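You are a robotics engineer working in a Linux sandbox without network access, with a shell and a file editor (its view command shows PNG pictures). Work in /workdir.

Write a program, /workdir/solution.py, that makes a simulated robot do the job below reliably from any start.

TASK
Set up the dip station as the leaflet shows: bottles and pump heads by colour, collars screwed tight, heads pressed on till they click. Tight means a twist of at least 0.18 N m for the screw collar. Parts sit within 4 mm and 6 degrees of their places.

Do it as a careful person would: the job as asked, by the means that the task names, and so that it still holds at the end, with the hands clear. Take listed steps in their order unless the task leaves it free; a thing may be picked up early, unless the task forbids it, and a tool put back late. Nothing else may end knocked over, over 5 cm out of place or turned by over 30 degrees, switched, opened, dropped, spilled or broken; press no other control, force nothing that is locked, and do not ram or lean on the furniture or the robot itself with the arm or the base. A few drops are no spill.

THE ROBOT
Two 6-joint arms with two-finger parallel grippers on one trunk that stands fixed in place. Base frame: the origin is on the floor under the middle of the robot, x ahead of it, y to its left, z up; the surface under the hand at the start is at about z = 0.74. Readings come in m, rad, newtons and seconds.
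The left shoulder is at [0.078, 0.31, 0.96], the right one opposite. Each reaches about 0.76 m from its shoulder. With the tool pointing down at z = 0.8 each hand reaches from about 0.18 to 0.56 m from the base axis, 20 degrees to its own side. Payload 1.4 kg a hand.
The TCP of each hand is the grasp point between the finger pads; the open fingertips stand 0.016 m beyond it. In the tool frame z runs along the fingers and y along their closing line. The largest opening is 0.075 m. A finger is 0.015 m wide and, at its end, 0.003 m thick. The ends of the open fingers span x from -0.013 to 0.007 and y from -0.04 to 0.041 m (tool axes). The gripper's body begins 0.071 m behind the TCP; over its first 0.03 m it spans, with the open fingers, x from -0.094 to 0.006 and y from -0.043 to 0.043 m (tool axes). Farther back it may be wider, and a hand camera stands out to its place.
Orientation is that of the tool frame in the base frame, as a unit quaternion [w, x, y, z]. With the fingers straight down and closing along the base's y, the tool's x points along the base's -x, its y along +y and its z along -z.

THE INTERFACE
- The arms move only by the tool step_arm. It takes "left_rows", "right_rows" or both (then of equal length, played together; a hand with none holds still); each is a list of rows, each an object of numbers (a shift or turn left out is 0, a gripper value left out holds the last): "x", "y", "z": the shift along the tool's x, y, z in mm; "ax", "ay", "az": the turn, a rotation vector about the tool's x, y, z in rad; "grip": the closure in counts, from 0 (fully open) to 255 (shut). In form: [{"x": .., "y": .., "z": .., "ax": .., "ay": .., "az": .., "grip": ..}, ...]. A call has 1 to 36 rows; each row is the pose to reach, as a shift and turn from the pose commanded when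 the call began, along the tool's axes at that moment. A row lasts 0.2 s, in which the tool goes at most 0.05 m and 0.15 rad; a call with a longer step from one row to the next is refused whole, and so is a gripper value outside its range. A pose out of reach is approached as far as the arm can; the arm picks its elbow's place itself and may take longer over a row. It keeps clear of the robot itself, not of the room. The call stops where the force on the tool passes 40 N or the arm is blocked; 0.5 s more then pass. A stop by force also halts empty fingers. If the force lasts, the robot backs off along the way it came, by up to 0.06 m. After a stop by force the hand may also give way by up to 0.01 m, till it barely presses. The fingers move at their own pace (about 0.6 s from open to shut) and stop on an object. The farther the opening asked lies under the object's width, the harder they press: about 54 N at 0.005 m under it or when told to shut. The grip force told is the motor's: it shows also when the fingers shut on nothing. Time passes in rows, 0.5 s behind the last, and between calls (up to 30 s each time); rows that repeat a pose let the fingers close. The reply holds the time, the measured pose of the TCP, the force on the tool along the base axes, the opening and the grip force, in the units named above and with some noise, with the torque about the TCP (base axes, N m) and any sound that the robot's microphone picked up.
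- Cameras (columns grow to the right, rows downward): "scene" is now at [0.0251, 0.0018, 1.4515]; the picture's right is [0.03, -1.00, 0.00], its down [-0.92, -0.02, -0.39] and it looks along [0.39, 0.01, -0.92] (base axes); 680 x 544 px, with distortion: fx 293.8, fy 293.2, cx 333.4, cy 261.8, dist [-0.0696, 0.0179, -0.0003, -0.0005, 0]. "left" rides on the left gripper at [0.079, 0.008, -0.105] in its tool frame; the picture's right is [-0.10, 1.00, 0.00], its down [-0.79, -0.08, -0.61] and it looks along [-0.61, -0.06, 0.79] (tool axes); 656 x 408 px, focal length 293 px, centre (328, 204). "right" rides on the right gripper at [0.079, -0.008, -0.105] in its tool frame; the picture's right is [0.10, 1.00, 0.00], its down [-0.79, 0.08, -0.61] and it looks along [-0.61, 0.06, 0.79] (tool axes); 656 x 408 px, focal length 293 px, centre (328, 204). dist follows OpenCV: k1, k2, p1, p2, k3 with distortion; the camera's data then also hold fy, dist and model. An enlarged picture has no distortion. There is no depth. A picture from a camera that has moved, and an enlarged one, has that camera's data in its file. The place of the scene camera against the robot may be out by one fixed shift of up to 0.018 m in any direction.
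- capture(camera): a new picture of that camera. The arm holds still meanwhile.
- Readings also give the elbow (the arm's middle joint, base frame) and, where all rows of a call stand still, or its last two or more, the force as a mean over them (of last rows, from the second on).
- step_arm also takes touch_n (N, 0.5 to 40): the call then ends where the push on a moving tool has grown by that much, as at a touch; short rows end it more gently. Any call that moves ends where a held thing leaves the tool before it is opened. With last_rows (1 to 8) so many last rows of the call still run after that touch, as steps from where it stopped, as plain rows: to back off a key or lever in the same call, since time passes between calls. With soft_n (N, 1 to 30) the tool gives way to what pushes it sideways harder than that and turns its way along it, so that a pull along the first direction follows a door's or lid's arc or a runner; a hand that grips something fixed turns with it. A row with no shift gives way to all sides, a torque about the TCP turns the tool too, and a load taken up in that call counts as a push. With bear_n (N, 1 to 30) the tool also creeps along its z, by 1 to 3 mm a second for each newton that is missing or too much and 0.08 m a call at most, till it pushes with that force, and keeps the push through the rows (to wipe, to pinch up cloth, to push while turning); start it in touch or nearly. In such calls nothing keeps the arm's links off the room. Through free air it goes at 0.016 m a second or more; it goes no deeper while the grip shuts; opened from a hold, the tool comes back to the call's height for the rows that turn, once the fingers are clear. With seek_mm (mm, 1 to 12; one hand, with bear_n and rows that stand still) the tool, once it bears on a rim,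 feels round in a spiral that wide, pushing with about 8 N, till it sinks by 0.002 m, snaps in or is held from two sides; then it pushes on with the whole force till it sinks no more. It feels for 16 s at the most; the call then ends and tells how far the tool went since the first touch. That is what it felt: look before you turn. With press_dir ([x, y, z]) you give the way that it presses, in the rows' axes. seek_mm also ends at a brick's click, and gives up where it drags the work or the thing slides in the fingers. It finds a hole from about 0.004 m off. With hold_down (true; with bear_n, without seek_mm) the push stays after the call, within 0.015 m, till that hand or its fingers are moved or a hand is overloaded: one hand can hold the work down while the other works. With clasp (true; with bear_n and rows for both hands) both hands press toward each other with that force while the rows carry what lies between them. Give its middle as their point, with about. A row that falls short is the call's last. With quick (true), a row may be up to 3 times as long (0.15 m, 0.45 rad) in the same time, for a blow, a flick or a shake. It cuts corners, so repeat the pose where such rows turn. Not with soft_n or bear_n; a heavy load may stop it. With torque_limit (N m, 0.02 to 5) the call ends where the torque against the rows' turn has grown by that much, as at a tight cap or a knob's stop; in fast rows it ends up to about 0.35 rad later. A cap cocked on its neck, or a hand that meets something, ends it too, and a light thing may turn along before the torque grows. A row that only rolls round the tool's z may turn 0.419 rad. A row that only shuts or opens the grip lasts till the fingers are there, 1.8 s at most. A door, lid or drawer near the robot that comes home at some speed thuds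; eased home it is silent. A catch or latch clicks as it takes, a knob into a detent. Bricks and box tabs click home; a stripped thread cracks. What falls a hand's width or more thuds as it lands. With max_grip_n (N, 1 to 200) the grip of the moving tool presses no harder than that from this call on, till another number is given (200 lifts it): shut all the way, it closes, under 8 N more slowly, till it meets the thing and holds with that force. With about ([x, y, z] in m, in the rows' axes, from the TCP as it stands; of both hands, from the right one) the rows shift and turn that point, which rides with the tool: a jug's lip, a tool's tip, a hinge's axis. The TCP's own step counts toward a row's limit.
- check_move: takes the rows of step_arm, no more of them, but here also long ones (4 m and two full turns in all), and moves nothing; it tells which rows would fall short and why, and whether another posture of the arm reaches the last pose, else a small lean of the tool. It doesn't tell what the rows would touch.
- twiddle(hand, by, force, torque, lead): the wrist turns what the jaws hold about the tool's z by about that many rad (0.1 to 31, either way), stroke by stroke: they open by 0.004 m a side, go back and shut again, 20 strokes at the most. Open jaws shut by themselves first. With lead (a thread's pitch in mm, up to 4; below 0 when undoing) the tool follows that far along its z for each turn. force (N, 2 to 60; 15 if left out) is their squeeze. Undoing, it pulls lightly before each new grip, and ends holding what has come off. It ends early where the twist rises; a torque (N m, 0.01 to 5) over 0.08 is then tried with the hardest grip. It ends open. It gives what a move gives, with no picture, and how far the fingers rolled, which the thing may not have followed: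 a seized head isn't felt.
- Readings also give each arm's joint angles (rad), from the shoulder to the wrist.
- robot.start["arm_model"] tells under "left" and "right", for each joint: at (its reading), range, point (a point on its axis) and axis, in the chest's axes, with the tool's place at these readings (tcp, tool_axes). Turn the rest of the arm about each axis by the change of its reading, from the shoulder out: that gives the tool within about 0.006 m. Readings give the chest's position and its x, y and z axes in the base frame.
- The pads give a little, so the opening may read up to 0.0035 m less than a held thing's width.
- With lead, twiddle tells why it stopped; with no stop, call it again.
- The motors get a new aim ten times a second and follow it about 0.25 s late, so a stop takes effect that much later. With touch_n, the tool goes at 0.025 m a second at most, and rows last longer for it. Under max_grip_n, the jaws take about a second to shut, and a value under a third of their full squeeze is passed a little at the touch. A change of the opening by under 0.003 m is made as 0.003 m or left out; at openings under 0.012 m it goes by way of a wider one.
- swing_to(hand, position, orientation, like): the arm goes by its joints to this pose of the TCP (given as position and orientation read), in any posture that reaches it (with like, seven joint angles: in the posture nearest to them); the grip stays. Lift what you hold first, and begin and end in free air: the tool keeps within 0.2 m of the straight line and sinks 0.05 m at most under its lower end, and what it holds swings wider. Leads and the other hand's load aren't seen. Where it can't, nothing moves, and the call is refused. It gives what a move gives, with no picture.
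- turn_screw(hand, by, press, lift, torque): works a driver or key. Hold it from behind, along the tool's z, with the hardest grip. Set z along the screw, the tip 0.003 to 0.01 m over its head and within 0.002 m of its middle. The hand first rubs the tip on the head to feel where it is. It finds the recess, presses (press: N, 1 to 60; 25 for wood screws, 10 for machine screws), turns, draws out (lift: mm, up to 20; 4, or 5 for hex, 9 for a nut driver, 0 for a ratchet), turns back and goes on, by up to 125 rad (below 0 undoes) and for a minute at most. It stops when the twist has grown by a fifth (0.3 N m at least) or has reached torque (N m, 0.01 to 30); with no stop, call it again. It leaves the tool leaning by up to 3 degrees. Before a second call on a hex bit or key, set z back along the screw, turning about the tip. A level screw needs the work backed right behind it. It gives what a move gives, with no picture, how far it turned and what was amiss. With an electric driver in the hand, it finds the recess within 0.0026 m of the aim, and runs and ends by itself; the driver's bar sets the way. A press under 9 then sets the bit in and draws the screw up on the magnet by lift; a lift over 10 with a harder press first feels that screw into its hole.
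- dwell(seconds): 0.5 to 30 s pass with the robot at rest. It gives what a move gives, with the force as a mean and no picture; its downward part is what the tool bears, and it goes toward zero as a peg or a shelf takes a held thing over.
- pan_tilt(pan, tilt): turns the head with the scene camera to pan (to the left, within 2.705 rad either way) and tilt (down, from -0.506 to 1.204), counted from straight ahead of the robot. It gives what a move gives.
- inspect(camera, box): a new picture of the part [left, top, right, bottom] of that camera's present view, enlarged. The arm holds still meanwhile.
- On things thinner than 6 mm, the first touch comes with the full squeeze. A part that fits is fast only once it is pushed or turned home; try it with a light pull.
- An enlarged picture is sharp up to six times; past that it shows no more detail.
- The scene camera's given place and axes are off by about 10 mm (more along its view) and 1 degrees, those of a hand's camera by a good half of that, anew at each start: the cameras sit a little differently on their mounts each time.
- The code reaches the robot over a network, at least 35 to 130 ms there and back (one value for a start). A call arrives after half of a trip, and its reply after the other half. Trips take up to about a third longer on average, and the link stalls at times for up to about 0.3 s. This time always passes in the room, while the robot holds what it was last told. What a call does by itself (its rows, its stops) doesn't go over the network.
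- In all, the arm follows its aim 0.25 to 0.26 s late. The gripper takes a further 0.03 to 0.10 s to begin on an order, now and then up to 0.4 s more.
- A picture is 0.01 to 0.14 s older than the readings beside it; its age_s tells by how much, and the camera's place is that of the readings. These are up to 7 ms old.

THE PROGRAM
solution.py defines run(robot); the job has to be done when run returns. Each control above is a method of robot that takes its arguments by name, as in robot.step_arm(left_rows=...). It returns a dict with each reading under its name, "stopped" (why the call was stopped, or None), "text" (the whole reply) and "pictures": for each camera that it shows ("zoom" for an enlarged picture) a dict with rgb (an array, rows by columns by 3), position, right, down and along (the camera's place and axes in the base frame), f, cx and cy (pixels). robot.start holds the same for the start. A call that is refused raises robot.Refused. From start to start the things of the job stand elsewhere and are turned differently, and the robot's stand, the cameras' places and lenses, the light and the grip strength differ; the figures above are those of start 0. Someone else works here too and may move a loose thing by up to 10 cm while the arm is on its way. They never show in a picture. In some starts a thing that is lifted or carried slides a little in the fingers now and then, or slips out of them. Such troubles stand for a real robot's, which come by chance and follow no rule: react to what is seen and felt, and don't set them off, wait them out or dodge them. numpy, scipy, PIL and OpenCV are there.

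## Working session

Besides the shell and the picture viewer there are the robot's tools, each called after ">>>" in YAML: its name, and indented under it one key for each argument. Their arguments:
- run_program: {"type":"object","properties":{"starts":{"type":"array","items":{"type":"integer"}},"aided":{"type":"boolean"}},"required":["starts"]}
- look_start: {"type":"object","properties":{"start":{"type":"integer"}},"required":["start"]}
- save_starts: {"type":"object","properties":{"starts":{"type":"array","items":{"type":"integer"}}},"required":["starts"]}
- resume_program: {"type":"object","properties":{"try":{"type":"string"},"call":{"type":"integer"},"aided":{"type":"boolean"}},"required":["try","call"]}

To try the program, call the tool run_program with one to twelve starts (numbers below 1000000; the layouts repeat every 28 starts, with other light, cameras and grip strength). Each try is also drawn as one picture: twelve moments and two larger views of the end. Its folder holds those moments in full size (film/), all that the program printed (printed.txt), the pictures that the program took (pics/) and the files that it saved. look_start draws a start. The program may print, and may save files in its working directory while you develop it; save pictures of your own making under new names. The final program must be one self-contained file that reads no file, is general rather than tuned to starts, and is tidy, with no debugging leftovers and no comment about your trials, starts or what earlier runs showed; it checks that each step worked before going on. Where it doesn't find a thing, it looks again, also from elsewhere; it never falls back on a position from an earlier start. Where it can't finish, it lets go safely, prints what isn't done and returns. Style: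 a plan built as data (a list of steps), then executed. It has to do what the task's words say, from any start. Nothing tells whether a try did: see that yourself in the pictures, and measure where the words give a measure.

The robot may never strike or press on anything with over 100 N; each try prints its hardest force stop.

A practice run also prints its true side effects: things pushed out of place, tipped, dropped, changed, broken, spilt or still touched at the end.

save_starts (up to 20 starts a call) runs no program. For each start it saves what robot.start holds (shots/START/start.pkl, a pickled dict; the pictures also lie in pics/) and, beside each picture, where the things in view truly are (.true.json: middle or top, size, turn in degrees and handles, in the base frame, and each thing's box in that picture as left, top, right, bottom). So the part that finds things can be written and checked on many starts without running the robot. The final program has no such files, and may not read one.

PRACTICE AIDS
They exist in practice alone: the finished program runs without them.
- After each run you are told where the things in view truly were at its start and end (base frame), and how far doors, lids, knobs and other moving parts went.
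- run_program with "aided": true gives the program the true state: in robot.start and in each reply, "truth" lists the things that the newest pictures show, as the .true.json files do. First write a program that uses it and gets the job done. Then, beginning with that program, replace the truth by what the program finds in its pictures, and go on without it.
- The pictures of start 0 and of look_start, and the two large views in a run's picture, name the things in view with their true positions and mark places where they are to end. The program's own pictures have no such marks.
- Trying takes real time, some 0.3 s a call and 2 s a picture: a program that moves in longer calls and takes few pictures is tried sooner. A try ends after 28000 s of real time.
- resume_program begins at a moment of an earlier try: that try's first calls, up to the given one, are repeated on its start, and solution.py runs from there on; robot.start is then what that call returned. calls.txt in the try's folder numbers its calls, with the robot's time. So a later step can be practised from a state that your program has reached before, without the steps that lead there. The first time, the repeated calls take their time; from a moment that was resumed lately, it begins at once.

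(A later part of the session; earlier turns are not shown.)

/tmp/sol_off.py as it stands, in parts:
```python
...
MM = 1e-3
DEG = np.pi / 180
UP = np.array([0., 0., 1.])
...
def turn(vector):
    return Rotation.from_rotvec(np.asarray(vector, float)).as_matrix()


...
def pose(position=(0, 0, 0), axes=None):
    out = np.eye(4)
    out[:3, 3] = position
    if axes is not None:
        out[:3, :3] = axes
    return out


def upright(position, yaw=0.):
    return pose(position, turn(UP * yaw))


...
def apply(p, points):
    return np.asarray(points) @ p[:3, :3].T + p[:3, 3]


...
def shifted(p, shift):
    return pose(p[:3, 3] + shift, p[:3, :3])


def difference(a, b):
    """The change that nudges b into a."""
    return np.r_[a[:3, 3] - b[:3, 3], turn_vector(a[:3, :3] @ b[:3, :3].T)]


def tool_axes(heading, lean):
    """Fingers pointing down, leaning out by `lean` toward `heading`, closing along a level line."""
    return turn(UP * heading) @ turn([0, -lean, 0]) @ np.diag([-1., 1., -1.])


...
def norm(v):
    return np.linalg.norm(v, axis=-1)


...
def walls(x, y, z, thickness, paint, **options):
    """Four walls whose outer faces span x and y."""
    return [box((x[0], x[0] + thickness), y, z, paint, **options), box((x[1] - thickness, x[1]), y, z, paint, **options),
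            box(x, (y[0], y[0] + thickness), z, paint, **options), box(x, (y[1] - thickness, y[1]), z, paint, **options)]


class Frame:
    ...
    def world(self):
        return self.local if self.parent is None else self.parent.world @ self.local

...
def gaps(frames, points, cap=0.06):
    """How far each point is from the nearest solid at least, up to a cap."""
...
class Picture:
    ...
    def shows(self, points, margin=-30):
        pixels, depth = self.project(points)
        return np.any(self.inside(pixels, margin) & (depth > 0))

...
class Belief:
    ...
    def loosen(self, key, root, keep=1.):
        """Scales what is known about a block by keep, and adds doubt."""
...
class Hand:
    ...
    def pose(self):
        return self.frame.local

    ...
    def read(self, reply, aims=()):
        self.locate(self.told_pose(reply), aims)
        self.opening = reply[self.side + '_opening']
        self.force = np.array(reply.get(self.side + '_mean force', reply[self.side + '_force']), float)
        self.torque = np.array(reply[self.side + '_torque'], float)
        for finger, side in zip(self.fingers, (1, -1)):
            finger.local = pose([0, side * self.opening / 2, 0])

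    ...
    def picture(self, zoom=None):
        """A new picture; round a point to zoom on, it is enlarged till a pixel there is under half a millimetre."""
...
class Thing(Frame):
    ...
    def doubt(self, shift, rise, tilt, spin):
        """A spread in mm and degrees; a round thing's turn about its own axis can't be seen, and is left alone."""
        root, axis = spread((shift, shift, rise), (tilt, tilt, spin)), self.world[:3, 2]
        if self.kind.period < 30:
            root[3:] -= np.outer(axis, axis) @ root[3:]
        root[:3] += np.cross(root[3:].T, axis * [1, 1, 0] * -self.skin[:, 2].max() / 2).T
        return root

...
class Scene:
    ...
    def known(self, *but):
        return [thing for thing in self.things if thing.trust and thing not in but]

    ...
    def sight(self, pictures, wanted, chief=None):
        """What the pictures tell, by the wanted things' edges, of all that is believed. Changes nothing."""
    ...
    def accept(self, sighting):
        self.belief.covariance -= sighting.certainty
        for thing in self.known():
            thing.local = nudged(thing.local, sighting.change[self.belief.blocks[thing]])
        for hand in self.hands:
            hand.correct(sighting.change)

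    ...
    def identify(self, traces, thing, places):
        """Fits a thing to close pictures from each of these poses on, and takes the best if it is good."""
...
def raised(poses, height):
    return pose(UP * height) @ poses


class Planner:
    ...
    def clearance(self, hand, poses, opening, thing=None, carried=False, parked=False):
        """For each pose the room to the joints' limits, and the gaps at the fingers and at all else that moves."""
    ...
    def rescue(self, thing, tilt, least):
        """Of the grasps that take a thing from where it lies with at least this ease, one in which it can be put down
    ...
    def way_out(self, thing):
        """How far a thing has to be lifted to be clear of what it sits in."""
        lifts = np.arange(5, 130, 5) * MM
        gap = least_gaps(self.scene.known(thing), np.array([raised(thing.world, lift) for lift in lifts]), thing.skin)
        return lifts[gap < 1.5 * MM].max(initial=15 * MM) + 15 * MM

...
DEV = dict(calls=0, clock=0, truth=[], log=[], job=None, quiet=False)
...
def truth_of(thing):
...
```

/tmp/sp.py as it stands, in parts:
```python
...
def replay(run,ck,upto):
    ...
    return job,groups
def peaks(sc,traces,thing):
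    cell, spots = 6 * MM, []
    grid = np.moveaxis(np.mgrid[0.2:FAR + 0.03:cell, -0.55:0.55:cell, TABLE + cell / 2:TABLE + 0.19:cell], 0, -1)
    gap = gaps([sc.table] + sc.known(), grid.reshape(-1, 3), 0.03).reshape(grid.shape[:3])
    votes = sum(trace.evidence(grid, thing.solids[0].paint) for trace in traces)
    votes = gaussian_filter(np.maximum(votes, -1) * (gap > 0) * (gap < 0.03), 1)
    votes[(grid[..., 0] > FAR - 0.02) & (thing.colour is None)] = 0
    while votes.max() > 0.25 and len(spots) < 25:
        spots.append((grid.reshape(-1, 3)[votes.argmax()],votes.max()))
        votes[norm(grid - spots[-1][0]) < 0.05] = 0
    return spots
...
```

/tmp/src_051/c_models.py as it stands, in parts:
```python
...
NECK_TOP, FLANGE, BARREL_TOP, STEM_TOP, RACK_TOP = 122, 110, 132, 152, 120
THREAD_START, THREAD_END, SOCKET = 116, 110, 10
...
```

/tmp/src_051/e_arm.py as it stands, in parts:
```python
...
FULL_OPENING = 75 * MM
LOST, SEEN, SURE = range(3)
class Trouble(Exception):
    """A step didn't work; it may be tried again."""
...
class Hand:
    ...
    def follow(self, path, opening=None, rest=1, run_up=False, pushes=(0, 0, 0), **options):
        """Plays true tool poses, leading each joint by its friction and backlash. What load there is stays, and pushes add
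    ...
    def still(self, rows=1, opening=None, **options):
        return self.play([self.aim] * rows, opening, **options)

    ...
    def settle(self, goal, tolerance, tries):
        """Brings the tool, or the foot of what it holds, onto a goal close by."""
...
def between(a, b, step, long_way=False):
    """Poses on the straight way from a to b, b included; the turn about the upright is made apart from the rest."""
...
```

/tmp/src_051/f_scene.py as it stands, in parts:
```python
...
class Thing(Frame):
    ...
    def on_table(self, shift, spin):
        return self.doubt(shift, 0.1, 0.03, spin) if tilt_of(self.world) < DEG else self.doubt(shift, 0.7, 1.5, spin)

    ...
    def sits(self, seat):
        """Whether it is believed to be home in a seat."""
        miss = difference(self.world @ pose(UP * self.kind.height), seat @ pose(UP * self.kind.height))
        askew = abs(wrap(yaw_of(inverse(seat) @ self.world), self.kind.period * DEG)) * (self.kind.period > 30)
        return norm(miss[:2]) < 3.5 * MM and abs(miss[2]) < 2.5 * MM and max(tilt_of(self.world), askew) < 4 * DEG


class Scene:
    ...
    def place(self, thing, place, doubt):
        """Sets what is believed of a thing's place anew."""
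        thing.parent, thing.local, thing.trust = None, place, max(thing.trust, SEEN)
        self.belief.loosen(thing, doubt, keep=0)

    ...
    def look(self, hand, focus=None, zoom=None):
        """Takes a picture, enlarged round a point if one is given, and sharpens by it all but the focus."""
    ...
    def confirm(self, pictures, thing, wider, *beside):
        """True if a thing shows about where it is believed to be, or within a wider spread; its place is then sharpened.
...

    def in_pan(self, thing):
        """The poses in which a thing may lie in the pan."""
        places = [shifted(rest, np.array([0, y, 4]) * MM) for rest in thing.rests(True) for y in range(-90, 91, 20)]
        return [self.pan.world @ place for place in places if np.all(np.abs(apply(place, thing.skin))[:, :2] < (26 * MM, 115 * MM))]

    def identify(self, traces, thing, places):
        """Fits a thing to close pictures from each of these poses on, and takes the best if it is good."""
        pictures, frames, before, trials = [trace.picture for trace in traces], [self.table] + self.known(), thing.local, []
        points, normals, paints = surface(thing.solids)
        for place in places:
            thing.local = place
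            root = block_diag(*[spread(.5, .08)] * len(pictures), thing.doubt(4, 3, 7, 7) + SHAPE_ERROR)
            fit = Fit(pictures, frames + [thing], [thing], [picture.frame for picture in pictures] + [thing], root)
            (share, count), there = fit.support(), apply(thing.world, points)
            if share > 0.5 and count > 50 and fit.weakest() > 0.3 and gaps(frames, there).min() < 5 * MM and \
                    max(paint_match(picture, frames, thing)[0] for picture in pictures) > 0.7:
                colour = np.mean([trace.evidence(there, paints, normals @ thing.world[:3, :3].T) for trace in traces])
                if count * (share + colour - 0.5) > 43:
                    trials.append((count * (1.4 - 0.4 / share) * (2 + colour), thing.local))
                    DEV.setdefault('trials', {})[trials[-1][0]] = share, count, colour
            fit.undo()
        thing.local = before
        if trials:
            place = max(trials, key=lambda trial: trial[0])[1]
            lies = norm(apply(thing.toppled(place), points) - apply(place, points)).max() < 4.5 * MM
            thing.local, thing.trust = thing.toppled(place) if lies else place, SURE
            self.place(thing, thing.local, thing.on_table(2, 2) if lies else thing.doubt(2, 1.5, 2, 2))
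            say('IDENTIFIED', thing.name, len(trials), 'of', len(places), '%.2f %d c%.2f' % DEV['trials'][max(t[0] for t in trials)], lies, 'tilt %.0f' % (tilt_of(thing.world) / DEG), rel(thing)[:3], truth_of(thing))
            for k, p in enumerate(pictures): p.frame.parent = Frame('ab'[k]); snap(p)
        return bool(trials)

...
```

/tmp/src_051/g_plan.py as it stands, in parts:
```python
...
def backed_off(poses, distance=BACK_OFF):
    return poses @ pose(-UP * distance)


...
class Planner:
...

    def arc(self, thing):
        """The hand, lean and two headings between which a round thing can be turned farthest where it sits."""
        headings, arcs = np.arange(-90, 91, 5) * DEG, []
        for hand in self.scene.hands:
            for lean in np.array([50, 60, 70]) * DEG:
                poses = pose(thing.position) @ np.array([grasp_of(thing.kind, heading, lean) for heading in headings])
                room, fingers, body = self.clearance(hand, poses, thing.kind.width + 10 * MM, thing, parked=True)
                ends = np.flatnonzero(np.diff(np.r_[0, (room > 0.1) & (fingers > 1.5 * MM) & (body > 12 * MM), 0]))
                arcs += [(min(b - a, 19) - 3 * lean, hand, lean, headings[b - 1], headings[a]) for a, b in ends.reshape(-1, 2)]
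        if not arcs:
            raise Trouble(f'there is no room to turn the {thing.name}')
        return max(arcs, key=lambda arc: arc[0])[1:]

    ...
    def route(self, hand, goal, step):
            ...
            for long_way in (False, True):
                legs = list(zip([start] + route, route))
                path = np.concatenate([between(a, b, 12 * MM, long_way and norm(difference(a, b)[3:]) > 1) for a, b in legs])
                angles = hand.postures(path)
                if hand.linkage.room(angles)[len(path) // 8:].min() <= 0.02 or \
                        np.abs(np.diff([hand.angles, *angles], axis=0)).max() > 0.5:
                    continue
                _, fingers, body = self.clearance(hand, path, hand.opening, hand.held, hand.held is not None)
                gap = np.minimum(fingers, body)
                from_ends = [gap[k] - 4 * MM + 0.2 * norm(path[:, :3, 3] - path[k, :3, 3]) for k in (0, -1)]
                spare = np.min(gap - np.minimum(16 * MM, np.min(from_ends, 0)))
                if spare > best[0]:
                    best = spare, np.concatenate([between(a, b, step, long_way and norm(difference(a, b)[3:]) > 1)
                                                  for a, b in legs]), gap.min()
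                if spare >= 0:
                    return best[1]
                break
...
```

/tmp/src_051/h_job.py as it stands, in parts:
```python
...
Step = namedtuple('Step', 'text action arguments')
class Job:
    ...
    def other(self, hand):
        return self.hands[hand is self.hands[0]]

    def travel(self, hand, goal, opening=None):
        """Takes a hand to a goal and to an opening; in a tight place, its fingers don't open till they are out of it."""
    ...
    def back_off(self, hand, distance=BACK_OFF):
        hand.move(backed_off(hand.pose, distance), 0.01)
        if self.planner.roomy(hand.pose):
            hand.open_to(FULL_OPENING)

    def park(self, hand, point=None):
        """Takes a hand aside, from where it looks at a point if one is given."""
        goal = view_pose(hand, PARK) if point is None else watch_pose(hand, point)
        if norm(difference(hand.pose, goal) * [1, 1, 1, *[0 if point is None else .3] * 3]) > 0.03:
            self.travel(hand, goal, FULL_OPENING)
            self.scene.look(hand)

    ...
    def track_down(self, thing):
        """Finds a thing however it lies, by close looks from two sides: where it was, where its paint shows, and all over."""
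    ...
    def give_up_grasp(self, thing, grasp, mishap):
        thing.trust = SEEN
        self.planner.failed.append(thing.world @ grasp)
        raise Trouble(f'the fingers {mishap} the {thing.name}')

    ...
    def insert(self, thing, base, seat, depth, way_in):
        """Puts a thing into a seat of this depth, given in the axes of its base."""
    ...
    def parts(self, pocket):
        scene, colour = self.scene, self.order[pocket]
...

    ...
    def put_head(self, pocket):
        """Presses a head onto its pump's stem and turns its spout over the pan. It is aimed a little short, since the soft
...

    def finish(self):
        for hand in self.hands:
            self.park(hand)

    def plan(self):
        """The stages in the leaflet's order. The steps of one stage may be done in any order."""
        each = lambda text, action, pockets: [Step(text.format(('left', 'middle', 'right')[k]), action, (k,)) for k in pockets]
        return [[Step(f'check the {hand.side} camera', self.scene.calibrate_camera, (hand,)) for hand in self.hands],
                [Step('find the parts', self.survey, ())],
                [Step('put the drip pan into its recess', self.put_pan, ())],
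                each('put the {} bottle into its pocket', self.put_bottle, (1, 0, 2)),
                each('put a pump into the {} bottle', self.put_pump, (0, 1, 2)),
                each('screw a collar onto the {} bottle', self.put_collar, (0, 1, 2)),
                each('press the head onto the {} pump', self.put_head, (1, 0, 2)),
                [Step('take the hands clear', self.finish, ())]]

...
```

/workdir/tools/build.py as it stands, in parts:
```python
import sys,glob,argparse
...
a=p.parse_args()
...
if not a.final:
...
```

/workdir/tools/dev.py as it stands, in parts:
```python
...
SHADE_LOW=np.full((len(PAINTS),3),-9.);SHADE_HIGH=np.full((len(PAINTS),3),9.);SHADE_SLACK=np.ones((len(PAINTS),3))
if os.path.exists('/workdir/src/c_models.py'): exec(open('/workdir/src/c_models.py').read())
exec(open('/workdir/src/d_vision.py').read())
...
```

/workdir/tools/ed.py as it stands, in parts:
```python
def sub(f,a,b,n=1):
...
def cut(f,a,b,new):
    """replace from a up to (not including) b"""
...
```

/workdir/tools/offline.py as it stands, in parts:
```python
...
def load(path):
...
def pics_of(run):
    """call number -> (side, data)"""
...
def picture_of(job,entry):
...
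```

View /tmp/m.jpg

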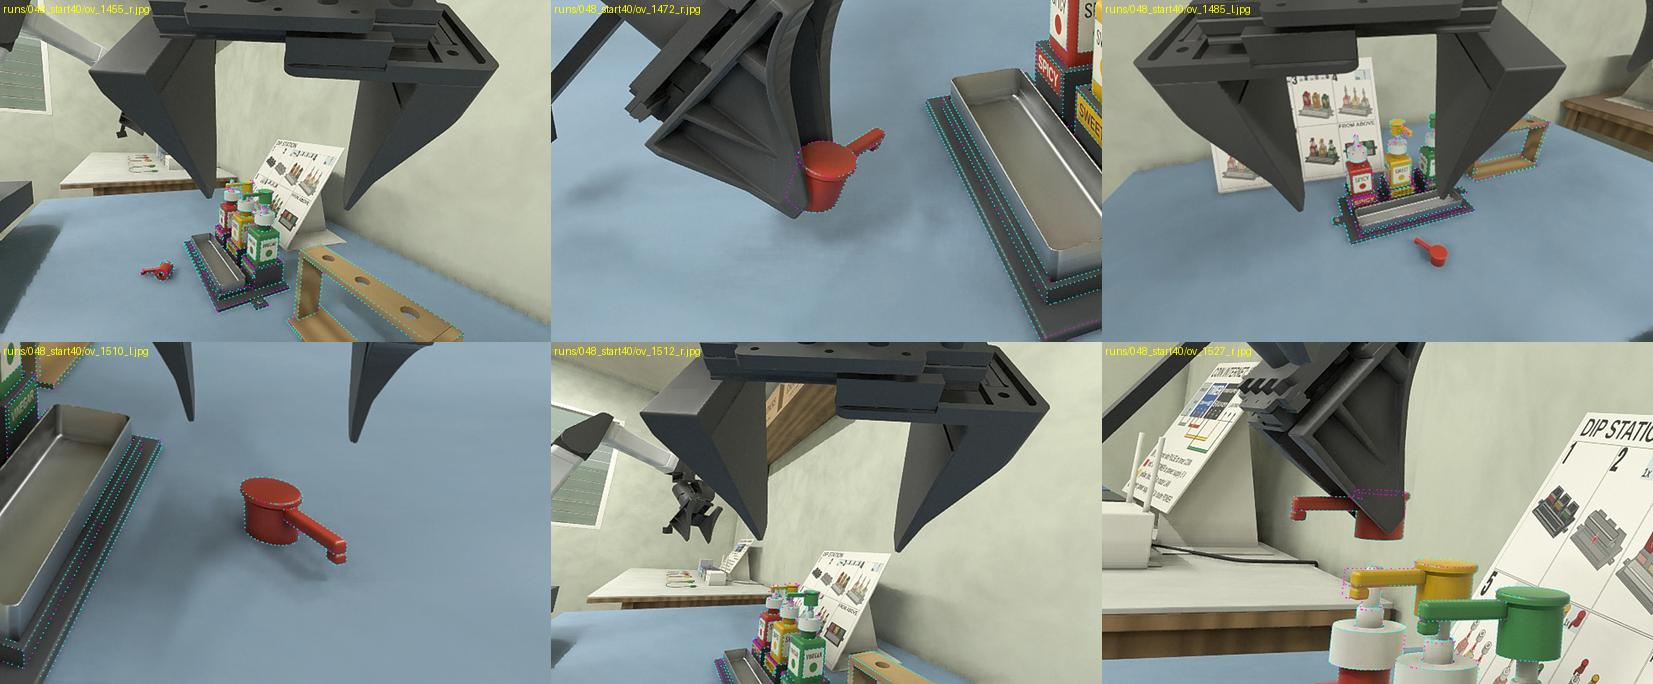

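```bash
cd /workdir && cat > /tmp/t.py <<'E'
exec(open('/workdir/tools/offline.py').read())
say=lambda *a:None
run='runs/048_start40';job=load(run+'/ck_1453.pkl');sc=job.scene;P=pics_of(run);y=sc.heads['yellow'];sc.heads['red'].trust=0
L=pickle.load(open(run+'/log.pkl','rb'))
for c in sorted(P):
    if 1453<c<1531:
        hand,pic=picture_of(job,P[c])
        lm=[t for t in sc.known(y) if pic.shows(t.points)]
        if lm:
            s=sc.sight([pic],lm)
            if s.share>.45 and s.count>50: sc.accept(s)
        if pic.shows(y.points):
            cov=sc.belief.covariance.copy();sc.belief.loosen(y,y.doubt(.1,.1,.1,10));s=sc.sight([pic],[y,sc.pumps[1],sc.collars[1]],y);b=sc.belief.blocks[y]
            print(c,hand.side,'yaw %.1f +-%.1f'%(s.change[b][5]/DEG,np.sqrt((sc.belief.covariance-s.certainty)[b,b][5,5])/DEG),'%.2f %d'%(s.share,s.count));sc.belief.covariance=cov
print([(l['call'],l['side'][0],(l['pose'][:3,3]/MM).astype(int).tolist()) for l in L if l['name']=='step_arm' and 1467<l['call']<1526 and l['side']=='left'])
E
python /tmp/t.py
```

```text
1455 right yaw 2.2 +-5.5 0.66 19
1464 right yaw 5.8 +-5.8 0.66 19
1471 left yaw 0.0 +-10.0 0.00 0
1478 left yaw 3.1 +-7.5 0.62 20
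1480 right yaw 3.5 +-3.8 0.43 10
1483 right yaw 7.9 +-4.5 0.73 19
1485 left yaw 9.3 +-2.2 0.84 26
1488 left yaw 3.1 +-5.3 0.69 24
1498 left yaw 5.8 +-6.0 0.82 28
1512 right yaw 9.5 +-5.0 0.60 15
1514 left yaw 0.0 +-10.0 0.00 0
1518 left yaw 0.5 +-9.0 0.94 31
1523 right yaw 10.6 +-4.3 0.61 17
1524 left yaw -0.3 +-0.9 0.59 57
1526 left yaw 1.4 +-0.7 0.66 101
1527 right yaw 9.9 +-0.7 0.80 102
1529 left yaw 1.4 +-0.6 0.67 91
1530 right yaw 9.9 +-0.7 0.83 104
[(1468, 'l', [445, -2, 825]), (1469, 'l', [422, -1, 784]), (1470, 'l', [418, 0, 775]), (1473, 'l', [419, 0, 755]), (1474, 'l', [419, 1, 755]), (1475, 'l', [389, 18, 783]), (1476, 'l', [387, 20, 783]), (1477, 'l', [460, 372, 1007]), (1484, 'l', [297, 139, 1030]), (1487, 'l', [458, 372, 1010]), (1513, 'l', [412, -24, 782]), (1515, 'l', [411, -26, 783]), (1516, 'l', [421, -40, 770]), (1517, 'l', [433, -51, 756]), (1519, 'l', [436, -54, 759]), (1520, 'l', [434, -52, 758]), (1521, 'l', [434, -52, 758]), (1522, 'l', [433, -52, 787]), (1525, 'l', [607, 85, 942])]
```

```bash
cd /workdir && awk '/DROP collar/{f=1} f' runs/048_start37/log.txt | grep "STEP\|DROP\|TRACK\|IDENT\|TROUBLE\|RESCUE" | head -14 | cut -c1-150; echo; awk '/DROP collar/{f=1} f' runs/048_start61/log.txt | grep "STEP\|DROP\|TRACK\|IDENT\|TROUBLE\|RESCUE" | head -14 | cut -c1-170; ls runs/048_start37/ck_09* runs/048_start61/ck_*| tr '\n' ' '
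```

```text
[340 582s] DROP collar 10 29 [ 519.4 -244.3  858.4]
[342 585s] TROUBLE the collar slipped out of the fingers
[347 591s] STEP 12 screw a collar onto the right bottle
[347 591s] TRACK collar [ 507.2 -199.3  765. ]
[353 600s] IDENTIFIED collar 29 of 120 0.92 160 c0.58 True tilt 90 [   7.5 -163.5   19.5] err [-0.2 -0.5  1.5] yaw 6.7 tilt 90
[405 692s] STEP 11 screw a collar onto the middle bottle
[405 692s] TROUBLE no grasp takes the collar
[407 698s] STEP 11 screw a collar onto the middle bottle
[407 698s] TRACK collar [ 608.7 -192.1  765. ]
[413 705s] IDENTIFIED collar 118 of 121 0.94 250 c0.59 True tilt 90 [   7.2 -163.5   19.4] err [-0.6 -0.5  1.4] yaw 5.9 tilt 90
[413 705s] TROUBLE no grasp takes the collar
[415 733s] STEP 11 screw a collar onto the middle bottle
[415 733s] TRACK collar [ 608.2 -192.4  765. ]
[421 742s] IDENTIFIED collar 102 of 121 0.94 251 c0.58 True tilt 90 [   7.4 -163.5   19.4] err [-0.3 -0.4  1.4] yaw 2.4 tilt 90
runs/048_start37/ck_0903.pkl runs/048_start37/ck_0947.pkl runs/048_start61/ck_0000.pkl runs/048_start61/ck_0006.pkl runs/048_start61/ck_0012.pkl runs/048_start61/ck_0032.pkl runs/048_start61/ck_0048.pkl runs/048_start61/ck_0102.pkl runs/048_start61/ck_0137.pkl runs/048_start61/ck_0167.pkl runs/048_start61/ck_0194.pkl runs/048_start61/ck_0229.pkl runs/048_start61/ck_0257.pkl runs/048_start61/ck_0290.pkl runs/048_start61/ck_0325.pkl runs/048_start61/ck_0347.pkl runs/048_start61/ck_0405.pkl runs/048_start61/ck_0407.pkl runs/048_start61/ck_0415.pkl runs/048_start61/ck_0423.pkl runs/048_start61/ck_0431.pkl runs/048_start61/ck_0439.pkl runs/048_start61/ck_0447.pkl runs/048_start61/ck_0449.pkl 
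```

```bash
cd /workdir && awk '/^\[9[0-9][0-9] /{f=1} f' runs/048_start37/log.txt | grep "STEP\|DROP\|TRACK\|IDENT\|TROUBLE\|RESCUE\|HOP" | head -12 | cut -c1-150; python tools/mont.py /tmp/m.jpg 2 0.6 runs/048_start61/ov_0413_{a,b}.jpg $(ls runs/048_start37/ov_09[4-9]*.jpg | awk -F'ov_' '$2+0>947' | head -4); sed -n '/^class Trace/,$p' src/d_vision.py
```

```text
[903 1626s] STEP 10 screw a collar onto the left bottle
[903 1626s] HOP collar right lean 20 False [ 440. -120.  740.] tilt 0>0
[927 1660s] HOP collar left lean 50 True [610.5  82.5 862. ] tilt 0>0
[942 1685s] TROUBLE the collar slipped out of the fingers
[947 1691s] STEP 11 screw a collar onto the middle bottle
[947 1691s] TRACK collar [472.5  -8.5 765. ]
[957 1705s] TRACK collar [ 500. -140.  765.]
[965 1739s] TRACK collar [500. 140. 765.]
[973 1762s] TRACK collar [728.  38. 755.]
[979 1779s] TRACK collar [662.  32. 797.]
[987 1801s] TRACK collar [ 662. -310.  743.]
[993 1829s] TRACK collar [ 662. -346.  743.]
class Trace:
    """A picture that is kept while its camera moves on, and the paint in it that the known frames don't explain.
    White doesn't count within a broad patch, as of the leaflet or a wall."""

    def __init__(self, picture, frames):
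        self.picture = picture = copy(picture)
        picture.frame, *picture.gripper = (Frame('', f.solids, f.world) for f in (picture.frame, *picture.gripper))
        shades = shade(picture.rgb[::2, ::2]) - picture.tint
        pixels = np.stack(np.meshgrid(*(np.arange(0., size, 2) for size in picture.size)), -1).reshape(-1, 2)
        distance, _, expected = (v.reshape(*shades.shape[:2], -1).squeeze()
                                 for v in cast(frames + picture.gripper, picture.frame.position, picture.rays(pixels))[:3])
        likes = np.array([likeness(shades, paint) for paint in range(len(PAINTS))], np.float32)
        likes[PAINTS.index('any')] = 0.8
        near = [cv2.dilate((expected == paint).astype(np.uint8), np.ones((3, 3))) for paint in range(len(PAINTS))]
        self.distance, self.gains = distance, likes - np.maximum(np.max(likes * near, 0), 0.3)
        table, window = PAINTS.index('table'), np.ones([int(0.085 * picture.f) | 1] * 2)
        strange = np.isin(expected, [PAINTS.index('any'), table]) & (likes[table] < 0.5)
        broad = cv2.dilate((cv2.blur(strange.astype(np.float32), window.shape) > 0.85).astype(np.uint8), window)
        self.gains[PAINTS.index('white'), broad > 0] = -0.3

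    def evidence(self, points, paints, normals=None):
        """For each point, from -1 to 1, how much speaks for this paint there; nothing does where it would be hidden."""
        pixels, depth = self.picture.project(points)
        columns, rows = np.moveaxis(np.clip(pixels / 2 + 0.5, 0, np.array(self.distance.shape[::-1]) - 1).astype(int), -1, 0)
        sight = self.picture.frame.position - points
        reach = norm(sight)
        shows = self.picture.inside(pixels) & (depth > 0) & (reach < self.distance[rows, columns] + 2 * MM)
        facing = 1 if normals is None else 4 * np.maximum(np.sum(normals * sight, -1), 0) / reach
        return self.gains[paints, rows, columns] * shows * facing


def guess_poses(traces, solids, rests, obstacles, spot):
    """Poses of a thing that touches a spot, turned as in one of its rests or in any way, from the likeliest by colour on."""
    (points, normals, paints), random = surface(solids), np.random.default_rng(0)
    middle = points.mean(0)
    points, axes = points - middle, np.concatenate([np.array(rests)[:, :3, :3], Rotation.random(600, random).as_matrix()])
    placed = lambda used: points[:used] @ axes.swapaxes(-1, -2) + centres[..., None, :]
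    axes = np.repeat(axes[:, None], 30, 1)
    centres = spot - 0.8 * (axes @ random.choice(points, axes.shape[:2])[..., None])[..., 0]
    for kept, used, scatter in zip((240, 160, 120, 100, 90, 80, 70, 60), (50, 80, 120, *[200] * 5), np.geomspace(1, .15, 8)):
        turned = normals[:used] @ axes.swapaxes(-1, -2)
        scores = np.mean([trace.evidence(placed(used), paints[:used], turned).mean(-1) for trace in traces], 0)
        if used > 80:
            gap = gaps(obstacles, placed(40).reshape(-1, 3), 0.02).reshape(*scores.shape, -1).min(-1)
            scores -= 20 * np.maximum(-gap - MM, 0) + 10 * np.maximum(gap - 5 * MM, 0)
        order = np.argsort(-scores.max(1))[:kept]
        axes, centres = (v[order, scores[order].argmax(1), None] for v in (axes, centres))
        steps = random.normal(size=(kept, 30, 6)) * scatter * np.repeat([7 * MM, 0.07], 3) * (np.arange(30) > 0)[:, None]
        axes, centres = turn(steps[..., 3:].reshape(-1, 3)).reshape(kept, 30, 3, 3) @ axes, centres + steps[..., :3]
    return [place @ pose(-middle) for place in map(pose, centres[:, 0], axes[:, 0])]
```

View /tmp/m.jpg

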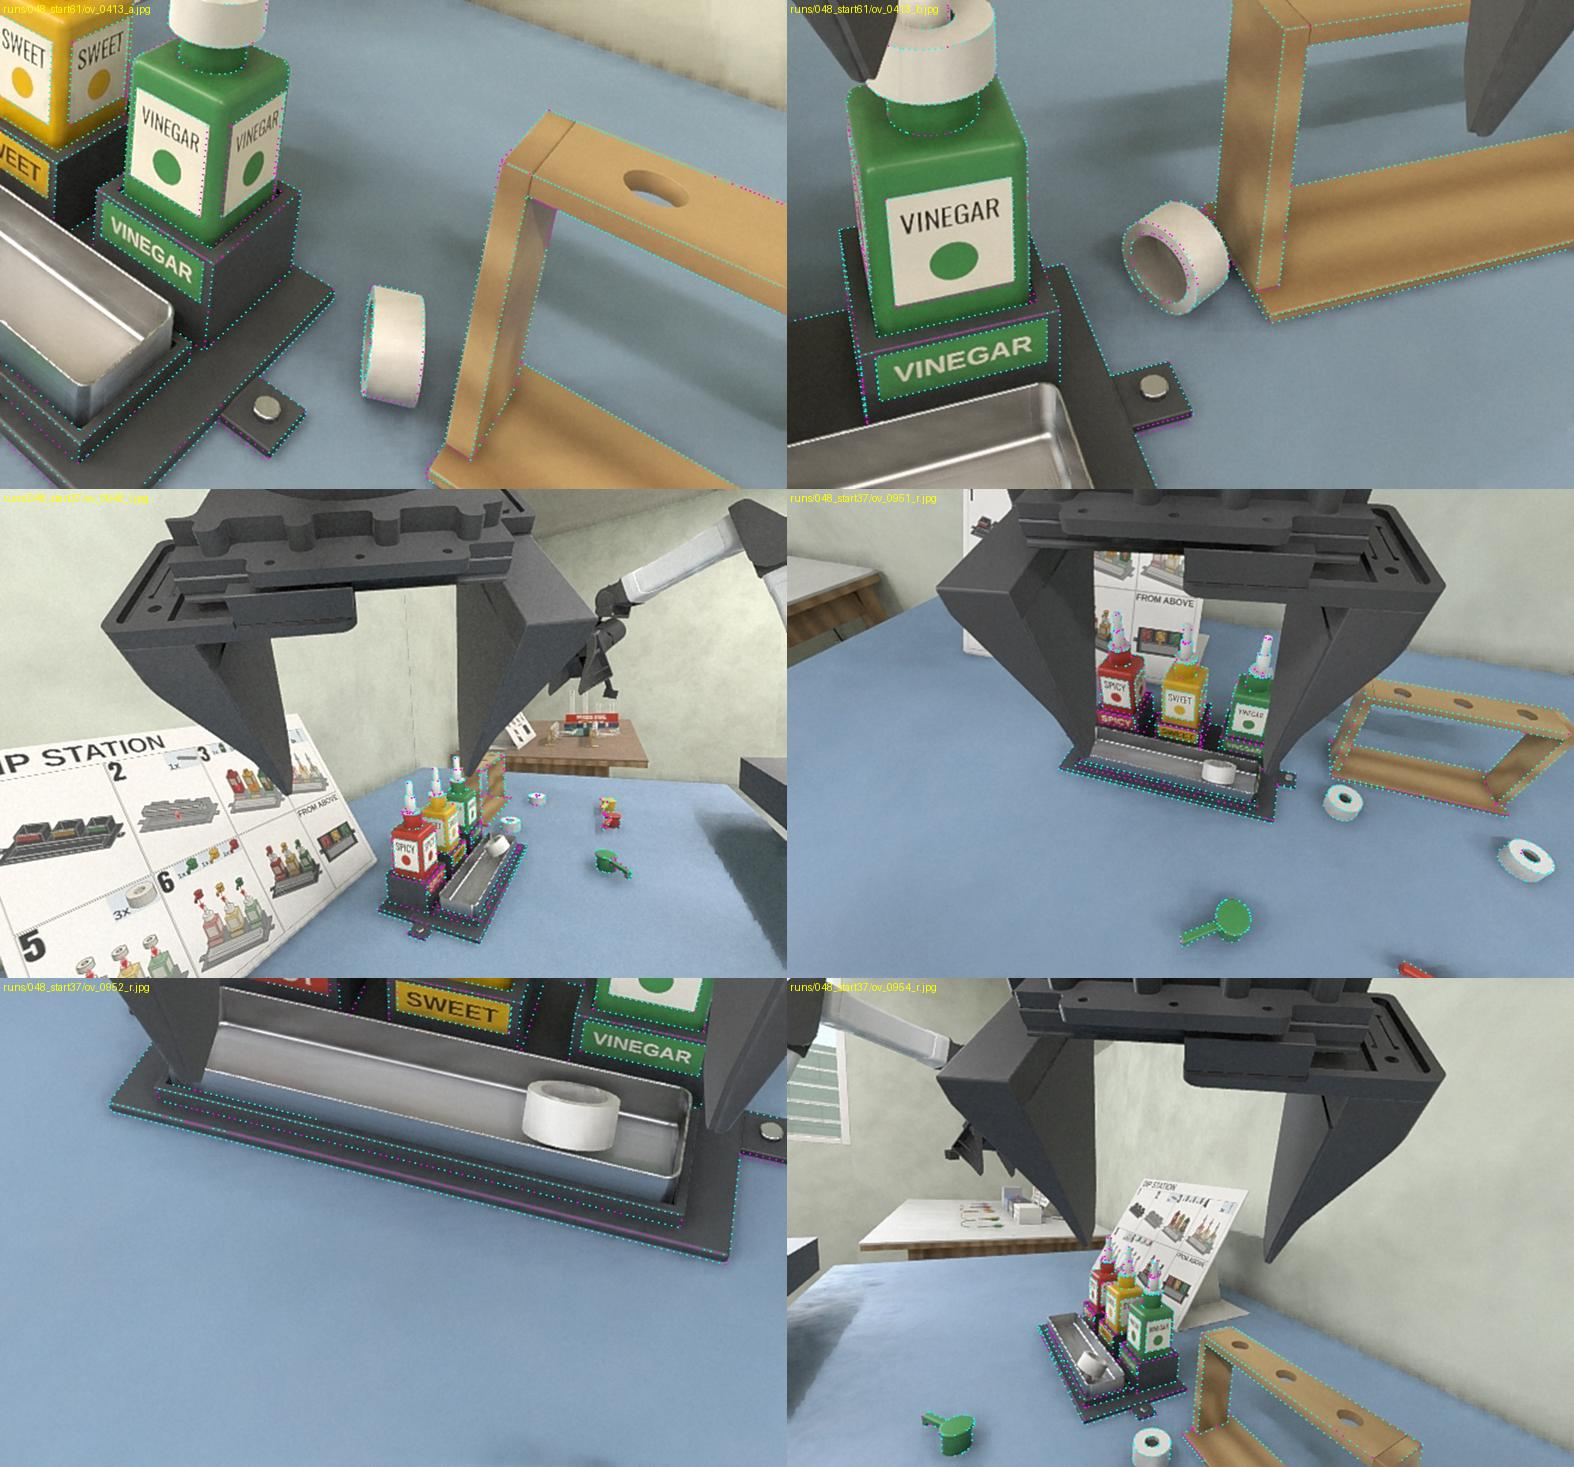

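```bash
cd /workdir && cat > /tmp/t.py <<'E'
exec(open('/workdir/tools/offline.py').read())
job=load('runs/048_start61/ck_0415.pkl');sc=job.scene;P=job.planner
t=[c for c in sc.collars if not c.seated][0];t.trust=2
print(t.position/MM,t.world[:3,2].round(2),'rack',sc.rack.position/MM,'way out',P.way_out(t))
c=apply(t.world,UP*9*MM);h=sc.hands[1]
print('axis yaw',np.arctan2(t.world[1,2],t.world[0,2])/DEG)
for hd in (-30,-20,-10,0,10,20,30):
    row=[]
    for lean in (30,40,50,60):
        p=(pose(c+UP*6*MM,tool_axes(hd*DEG,lean*DEG))@pose(np.array([3,0,-10])*MM))[None]
        r,f,b=P.clearance(h,p,32*MM,t,parked=True);r2,f2,b2=P.clearance(h,raised(p,15*MM),0,t,parked=True)
        row.append('r%3d f%3d b%3d (%3d %3d)'%(100*r[0],f[0]/MM,b[0]/MM,f2[0]/MM,b2[0]/MM))
    print('%3d'%hd,' | '.join(row))
E
python /tmp/t.py
```

```text
[ 604.3 -183.6  759. ] [ 0.4 -0.9  0. ] rack [ 611.3 -320.9  740.3] way out 0.03
axis yaw -64.42597133989676
-30 r 27 f -4 b -6 (  8  -4) | r 41 f  0 b -6 ( 14  -2) | r 51 f  2 b -4 ( 14  -4) | r 59 f  0 b -6 ( 14  -2)
-20 r 32 f -4 b -8 ( 10  -6) | r 47 f  0 b -6 ( 14   2) | r 57 f  5 b  0 ( 19   3) | r 65 f  1 b -6 ( 16   1)
-10 r 35 f -3 b-12 ( 11  -6) | r 50 f -1 b -6 ( 13   2) | r 61 f  2 b -1 ( 15   6) | r 69 f  6 b -6 ( 18   8)
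  0 r 37 f -4 b-16 (  8  -6) | r 52 f -3 b -6 (  9  -1) | r 64 f -1 b -6 ( 11   6) | r 72 f  3 b -6 ( 14   8)
 10 r 38 f -4 b-18 (  5  -6) | r 53 f -4 b -7 (  5  -7) | r 64 f -3 b -8 (  8   6) | r 73 f  0 b -6 ( 10   5)
 20 r 38 f -4 b-19 (  1  -6) | r 53 f -3 b-13 (  2 -10) | r 64 f -3 b -8 (  4   0) | r 72 f -3 b -6 (  7   0)
 30 r 36 f -4 b-18 ( -1 -12) | r 51 f -4 b-16 (  0 -10) | r 62 f -3 b -8 (  0  -7) | r 70 f -4 b -9 (  4   0)
```

```bash
cd /workdir && cat > /tmp/e.py <<'E'
import sys; sys.path.insert(0,'/workdir/tools')
from ed import *
G,H,A,M,S='src/g_plan.py','src/h_job.py','src/e_arm.py','src/c_models.py','src/f_scene.py'
cut(S,'    def in_pan(self, thing):','    def identify','''    def in_pan(self, thing):
        """The poses in which a thing may lie in the pan, or jam aslant between its walls."""
        rests = thing.rests(True)
        rests += [pose(axes=turn([0, roll * DEG, 0])) @ rest for rest in rests if abs(rest[2, 2]) > 0.99 for roll in (-40, -25, 25, 40)]
        corners = [apply(rest, thing.skin) for rest in rests]
        places = [shifted(rest, [-points[:, 0].mean(), y * MM, 4 * MM - points[:, 2].min()])
                  for rest, points in zip(rests, corners) for y in range(-90, 91, 15)]
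        return [self.pan.world @ place for place in places if np.all(np.abs(apply(place, thing.skin))[:, :2] < (26 * MM, 115 * MM))]

''')
sub(G,'''    def arc(self, thing):''','''    def drag(self, thing):
        """The hand and the way along which shut fingertips draw a thing out of a corner by its top; or None."""
        top, ways = np.r_[thing.points.mean(0)[:2], thing.points[:, 2].max()], []
        pulls = [turn(UP * angle * DEG) @ [-0.06, 0, 0] for angle in range(-90, 91, 30)]
        pull = max(pulls, key=lambda pull: gaps(self.scene.known(thing), thing.points + pull / 2, 0.01).min() - pull[0] / 20)
        for hand, heading, lean in product(self.scene.hands, range(-60, 61, 10), range(0, 61, 10)):
            tool = pose(top, tool_axes(heading * DEG, lean * DEG)) @ pose(np.array([-4, 0, -15]) * MM)
            way = np.array([raised(tool, 20 * MM), tool, shifted(tool, pull / 2), shifted(tool, pull)])
            room, fingers, body = self.clearance(hand, way, 0, thing, parked=True)
            ways.append((np.min([room / 0.3, fingers / (4 * MM), body / (12 * MM)]), hand, way))
        ease, *best = max(ways, key=lambda way: way[0])
        return best if ease > 0.15 else None

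    def arc(self, thing):''')
sub(G,"gap = np.minimum(fingers, body)","gap = np.minimum(fingers, body - 8 * MM)")
sub(H,'''        thing.trust = SEEN
        raise Trouble(f'no grasp takes the {thing.name}')
''','''        self.drag_out(thing)

    def drag_out(self, thing):
        """Draws a thing that no grasp takes into the open."""
        hand, way = self.planner.drag(thing) or (None, None)
        if not hand or not thing.loose:
            thing.trust = SEEN
            raise Trouble(f'no grasp takes the {thing.name}')
        say('DRAG', thing.name, hand.side, way[1][:3, 2], (way[3] - way[1])[:3, 3] / MM)
        self.park(self.other(hand), thing.position)
        self.travel(hand, backed_off(way[0]), FULL_OPENING)
        self.scene.confirm(self.scene.look(hand, thing), thing, thing.on_table(3, 3))
        hand.still(2, 0.)
        hand.settle(way[0], 2 * MM, 3)
        thing.trust = LOST
        path = [*between(way[0], way[1], 5 * MM), *between(way[1], way[3], 5 * MM), raised(way[3], 20 * MM)]
        hand.follow(path, pushes=[-2 * UP * (place[2, 3] < way[1][2, 3] + MM) for place in path], touch_n=10)
        self.back_off(hand)
''')
sub(H,'''    def finish(self):''','''    def check_head(self, pocket):
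        """Looks from both sides whether a head still points over the pan, and sets it right if not."""
        scene, (bottle, pump, _, head) = self.scene, self.parts(pocket)
        for hand in self.hands:
            self.park(hand, head.position)
        scene.belief.loosen(head, head.doubt(.5, .5, .5, 6))
        pictures = [scene.look(hand, head, head.position)[0] for hand in self.hands]
        if not scene.confirm(pictures, head, head.doubt(2, 2, 2, 15), pump, bottle):
            head.haunts = [head.world @ upright((0, 0, 0), yaw * DEG) for yaw in range(0, 360, 15)]
            self.track_down(head)
        seat = pose(apply(pump.world, UP * (STEM_TOP - SOCKET) * MM), scene.station.world[:3, :3])
        say('CHECK', head.name, difference(head.world, seat) / U, truth_of(head))
        if not head.trust or not head.sits(seat):
            head.seated = norm(head.position - seat[:3, 3]) < 4 * MM
            self.put_head(pocket)

    def finish(self):''')
sub(H,'''                [Step('take the hands clear\'''','''                each('check the head on the {} pump', self.check_head, (1, 0, 2)),
                [Step('take the hands clear\'''')
E
python /tmp/e.py && python tools/build.py --resume runs/048_start61/ck_0415.pkl --last 13 --exp /dev/stdin <<'E'

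def prepare(job): Job.put_collar = Job.hang_collar
E
```

```text
2327 lines
```

>>> resume_program:
  try: "048_start61"
  call: 415
  aided: true

```text
start 61: the program ran to its end; ended at 981 s after 99 calls; force stops 0; side effects: none; picture: runs/052_start61/film.png
truly, at the start (base frame, m): drip pan middle [0.381, 0.24, 0.752], turned -94.0 degrees; red dip bottle middle [0.556, 0.313, 0.801], turned -92.0 degrees; pump middle [0.628, -0.24, 0.826], turned -90.0 degrees; yellow dip bottle middle [0.538, 0.24, 0.801], turned -106.0 degrees; pump middle [0.628, -0.3, 0.826], turned -90.0 degrees; green dip bottle middle [0.471, 0.397, 0.801], turned -76.0 degrees; pump middle [0.628, -0.36, 0.826], turned -90.0 degrees; screw collar middle [0.508, -0.179, 0.749], turned -108.0 degrees; red pump head middle [0.356, -0.151, 0.752], turned 165.0 degrees; screw collar middle [0.562, -0.272, 0.749], turned -104.0 degrees; yellow pump head middle [0.345, -0.252, 0.752], turned -156.0 degrees; screw collar middle [0.561, -0.377, 0.749], turned -77.0 degrees; green pump head middle [0.442, -0.04, 0.752], turned -141.0 degrees
truly, at the end (base frame, m): drip pan middle [0.541, -0.001, 0.758], turned -90.0 degrees; red dip bottle middle [0.608, 0.085, 0.807], turned -89.0 degrees; pump middle [0.608, 0.084, 0.834], turned -62.0 degrees; yellow dip bottle middle [0.607, 0.0, 0.807], turned -90.0 degrees; pump middle [0.607, -0.001, 0.834], turned -70.0 degrees; green dip bottle middle [0.608, -0.085, 0.807], turned -90.0 degrees; pump middle [0.608, -0.084, 0.834], turned -74.0 degrees; screw collar middle [0.608, 0.085, 0.871], turned -84.0 degrees; red pump head middle [0.356, -0.151, 0.752], turned 165.0 degrees; screw collar middle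 [0.608, -0.085, 0.871], turned -89.0 degrees; yellow pump head middle [0.345, -0.252, 0.752], turned -156.0 degrees; screw collar middle [0.607, 0.0, 0.871], turned 27.0 degrees; green pump head middle [0.442, -0.04, 0.752], turned -141.0 degrees; leaflet middle [0.745, 0.317, 0.873], turned -84.0 degrees
```

```bash
cd /workdir && d=$(ls -d runs/* | tail -1); echo $d; grep "STEP\|DRAG\|TRACK\|IDENT\|RESCUE\|RELEASE\|HOP\|TROUBLE\|Error\|HUNG\|robot:" $d/log.txt | cut -c1-160 | head -40
```

```text
runs/052_start61
[415 0s] STEP 11 screw a collar onto the middle bottle
[415 0s] TRACK collar [ 608.2 -192.4  765. ]
[421 746s] IDENTIFIED collar 99 of 121 0.94 246 c0.59 True tilt 90 [   7.4 -163.5   19.4] err [-0.4 -0.5  1.4] yaw -3.0 tilt 90
[421 746s] DRAG collar right [ 0.8  0.  -0.6] [-60.   0.   0.]
[430 792s] TRACK collar [ 607.2 -192.3  765. ]
[436 805s] IDENTIFIED collar 100 of 121 0.93 253 c0.61 True tilt 90 [  -3.8 -168.2   19.4] err [-0.6 -0.2  1.4] yaw -3.9 tilt 90
[436 805s] RESCUE collar right w 38 tool z [0.52, 0.05, -0.85] slant -0.50 [-1.  -3.8  4.8]
[441 845s]    robot: right stopped in row 4 (right hand): TOUCH 
[442 846s]    robot: right stopped in row 4 (right hand): TOUCH 
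[453 859s] RELEASE collar [ 420.  -360.5  755.9] tilt 60 lean 40
[460 885s]    robot: right stopped in row 9 (right hand): TOUCH 
[461 886s]    robot: right stopped in row 3 (right hand): TOUCH 
[464 890s] TRACK collar [ 418.8 -349.7  765. ]
[470 904s] IDENTIFIED collar 44 of 61 1.00 281 c0.66 True tilt 0 [-169.4 -361.     0.3] err [ 0.6 -1.   0.3] yaw 5.4 tilt 0
[470 904s] HOP collar right lean 50 True [604.3 -19.8 862.1] tilt 0>0
[493 958s]    robot: right stopped in row 16 (right hand): TOUCH 
[494 959s]    robot: right stopped in row 3 (right hand): TOUCH 
[508 975s]    robot: right stopped in row 4 (right hand): TOUCH 
[509 977s]    robot: right stopped in row 5 (right hand): TOUCH 
[514 981s] HUNG [  0.2   0.5 116.1   0.3  -0.3  30. ]
[514 981s] STEP 13 press the head onto the middle pump
```

```bash
cd /workdir && python tools/build.py --resume runs/048_start37/ck_0947.pkl --last 13 --exp /dev/stdin <<'E'

def prepare(job):
    Job.put_collar = Job.hang_collar
    travel = Job.travel
    def travel2(self, *a, **k):
        if DEV['calls'] > 1200: raise _Stop
        return travel(self, *a, **k)
    Job.travel = travel2
E
cat > /tmp/t.py <<'E'
exec(open('/tmp/sp.py').read().split("def peaks")[0])
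job,G=replay('runs/048_start37',947,957);sc=job.scene
t=[c for c in sc.collars if not c.trust][0];close=[g[2] for g in G if g[1]=='inspect'];print([g[:2] for g in G])
t0=time.time();pl=sc.in_pan(t);print(len(pl));snap=lambda *a:None
print(sc.identify(close,t,[p for p in pl if all(c.picture.shows(p[None,:3,3],20) for c in close)]),time.time()-t0,t.position/MM,t.world[:3,2].round(2))
if t.trust:
    for least in (.15,.03):
        g=job.planner.rescue(t,0,least);print(g and (g.hand.side,g.width,(t.world@g.pose).round(2)))
E
python /tmp/t.py
```

```text
2333 lines
[(949, 'capture'), (951, 'capture'), (952, 'inspect'), (954, 'capture'), (956, 'capture'), (957, 'inspect')]
312
IDENTIFIED collar 3 of 312 0.82 178 c-0.00 False tilt 147 [-67.3 -61.9  37.1] 
True 37.90131664276123 [543.3 -64.1 776.9] [-0.6 -0.  -0.8]
('right', 0.0376, array([[-0.7, -0.2,  0.7,  0.5],
       [-0.1,  1. ,  0.2, -0.1],
       [-0.7,  0.1, -0.7,  0.8],
       [ 0. ,  0. ,  0. ,  1. ]]))
('right', 0.0376, array([[-0.7, -0.2,  0.7,  0.5],
       [-0.1,  1. ,  0.2, -0.1],
       [-0.7,  0.1, -0.7,  0.8],
       [ 0. ,  0. ,  0. ,  1. ]]))
```

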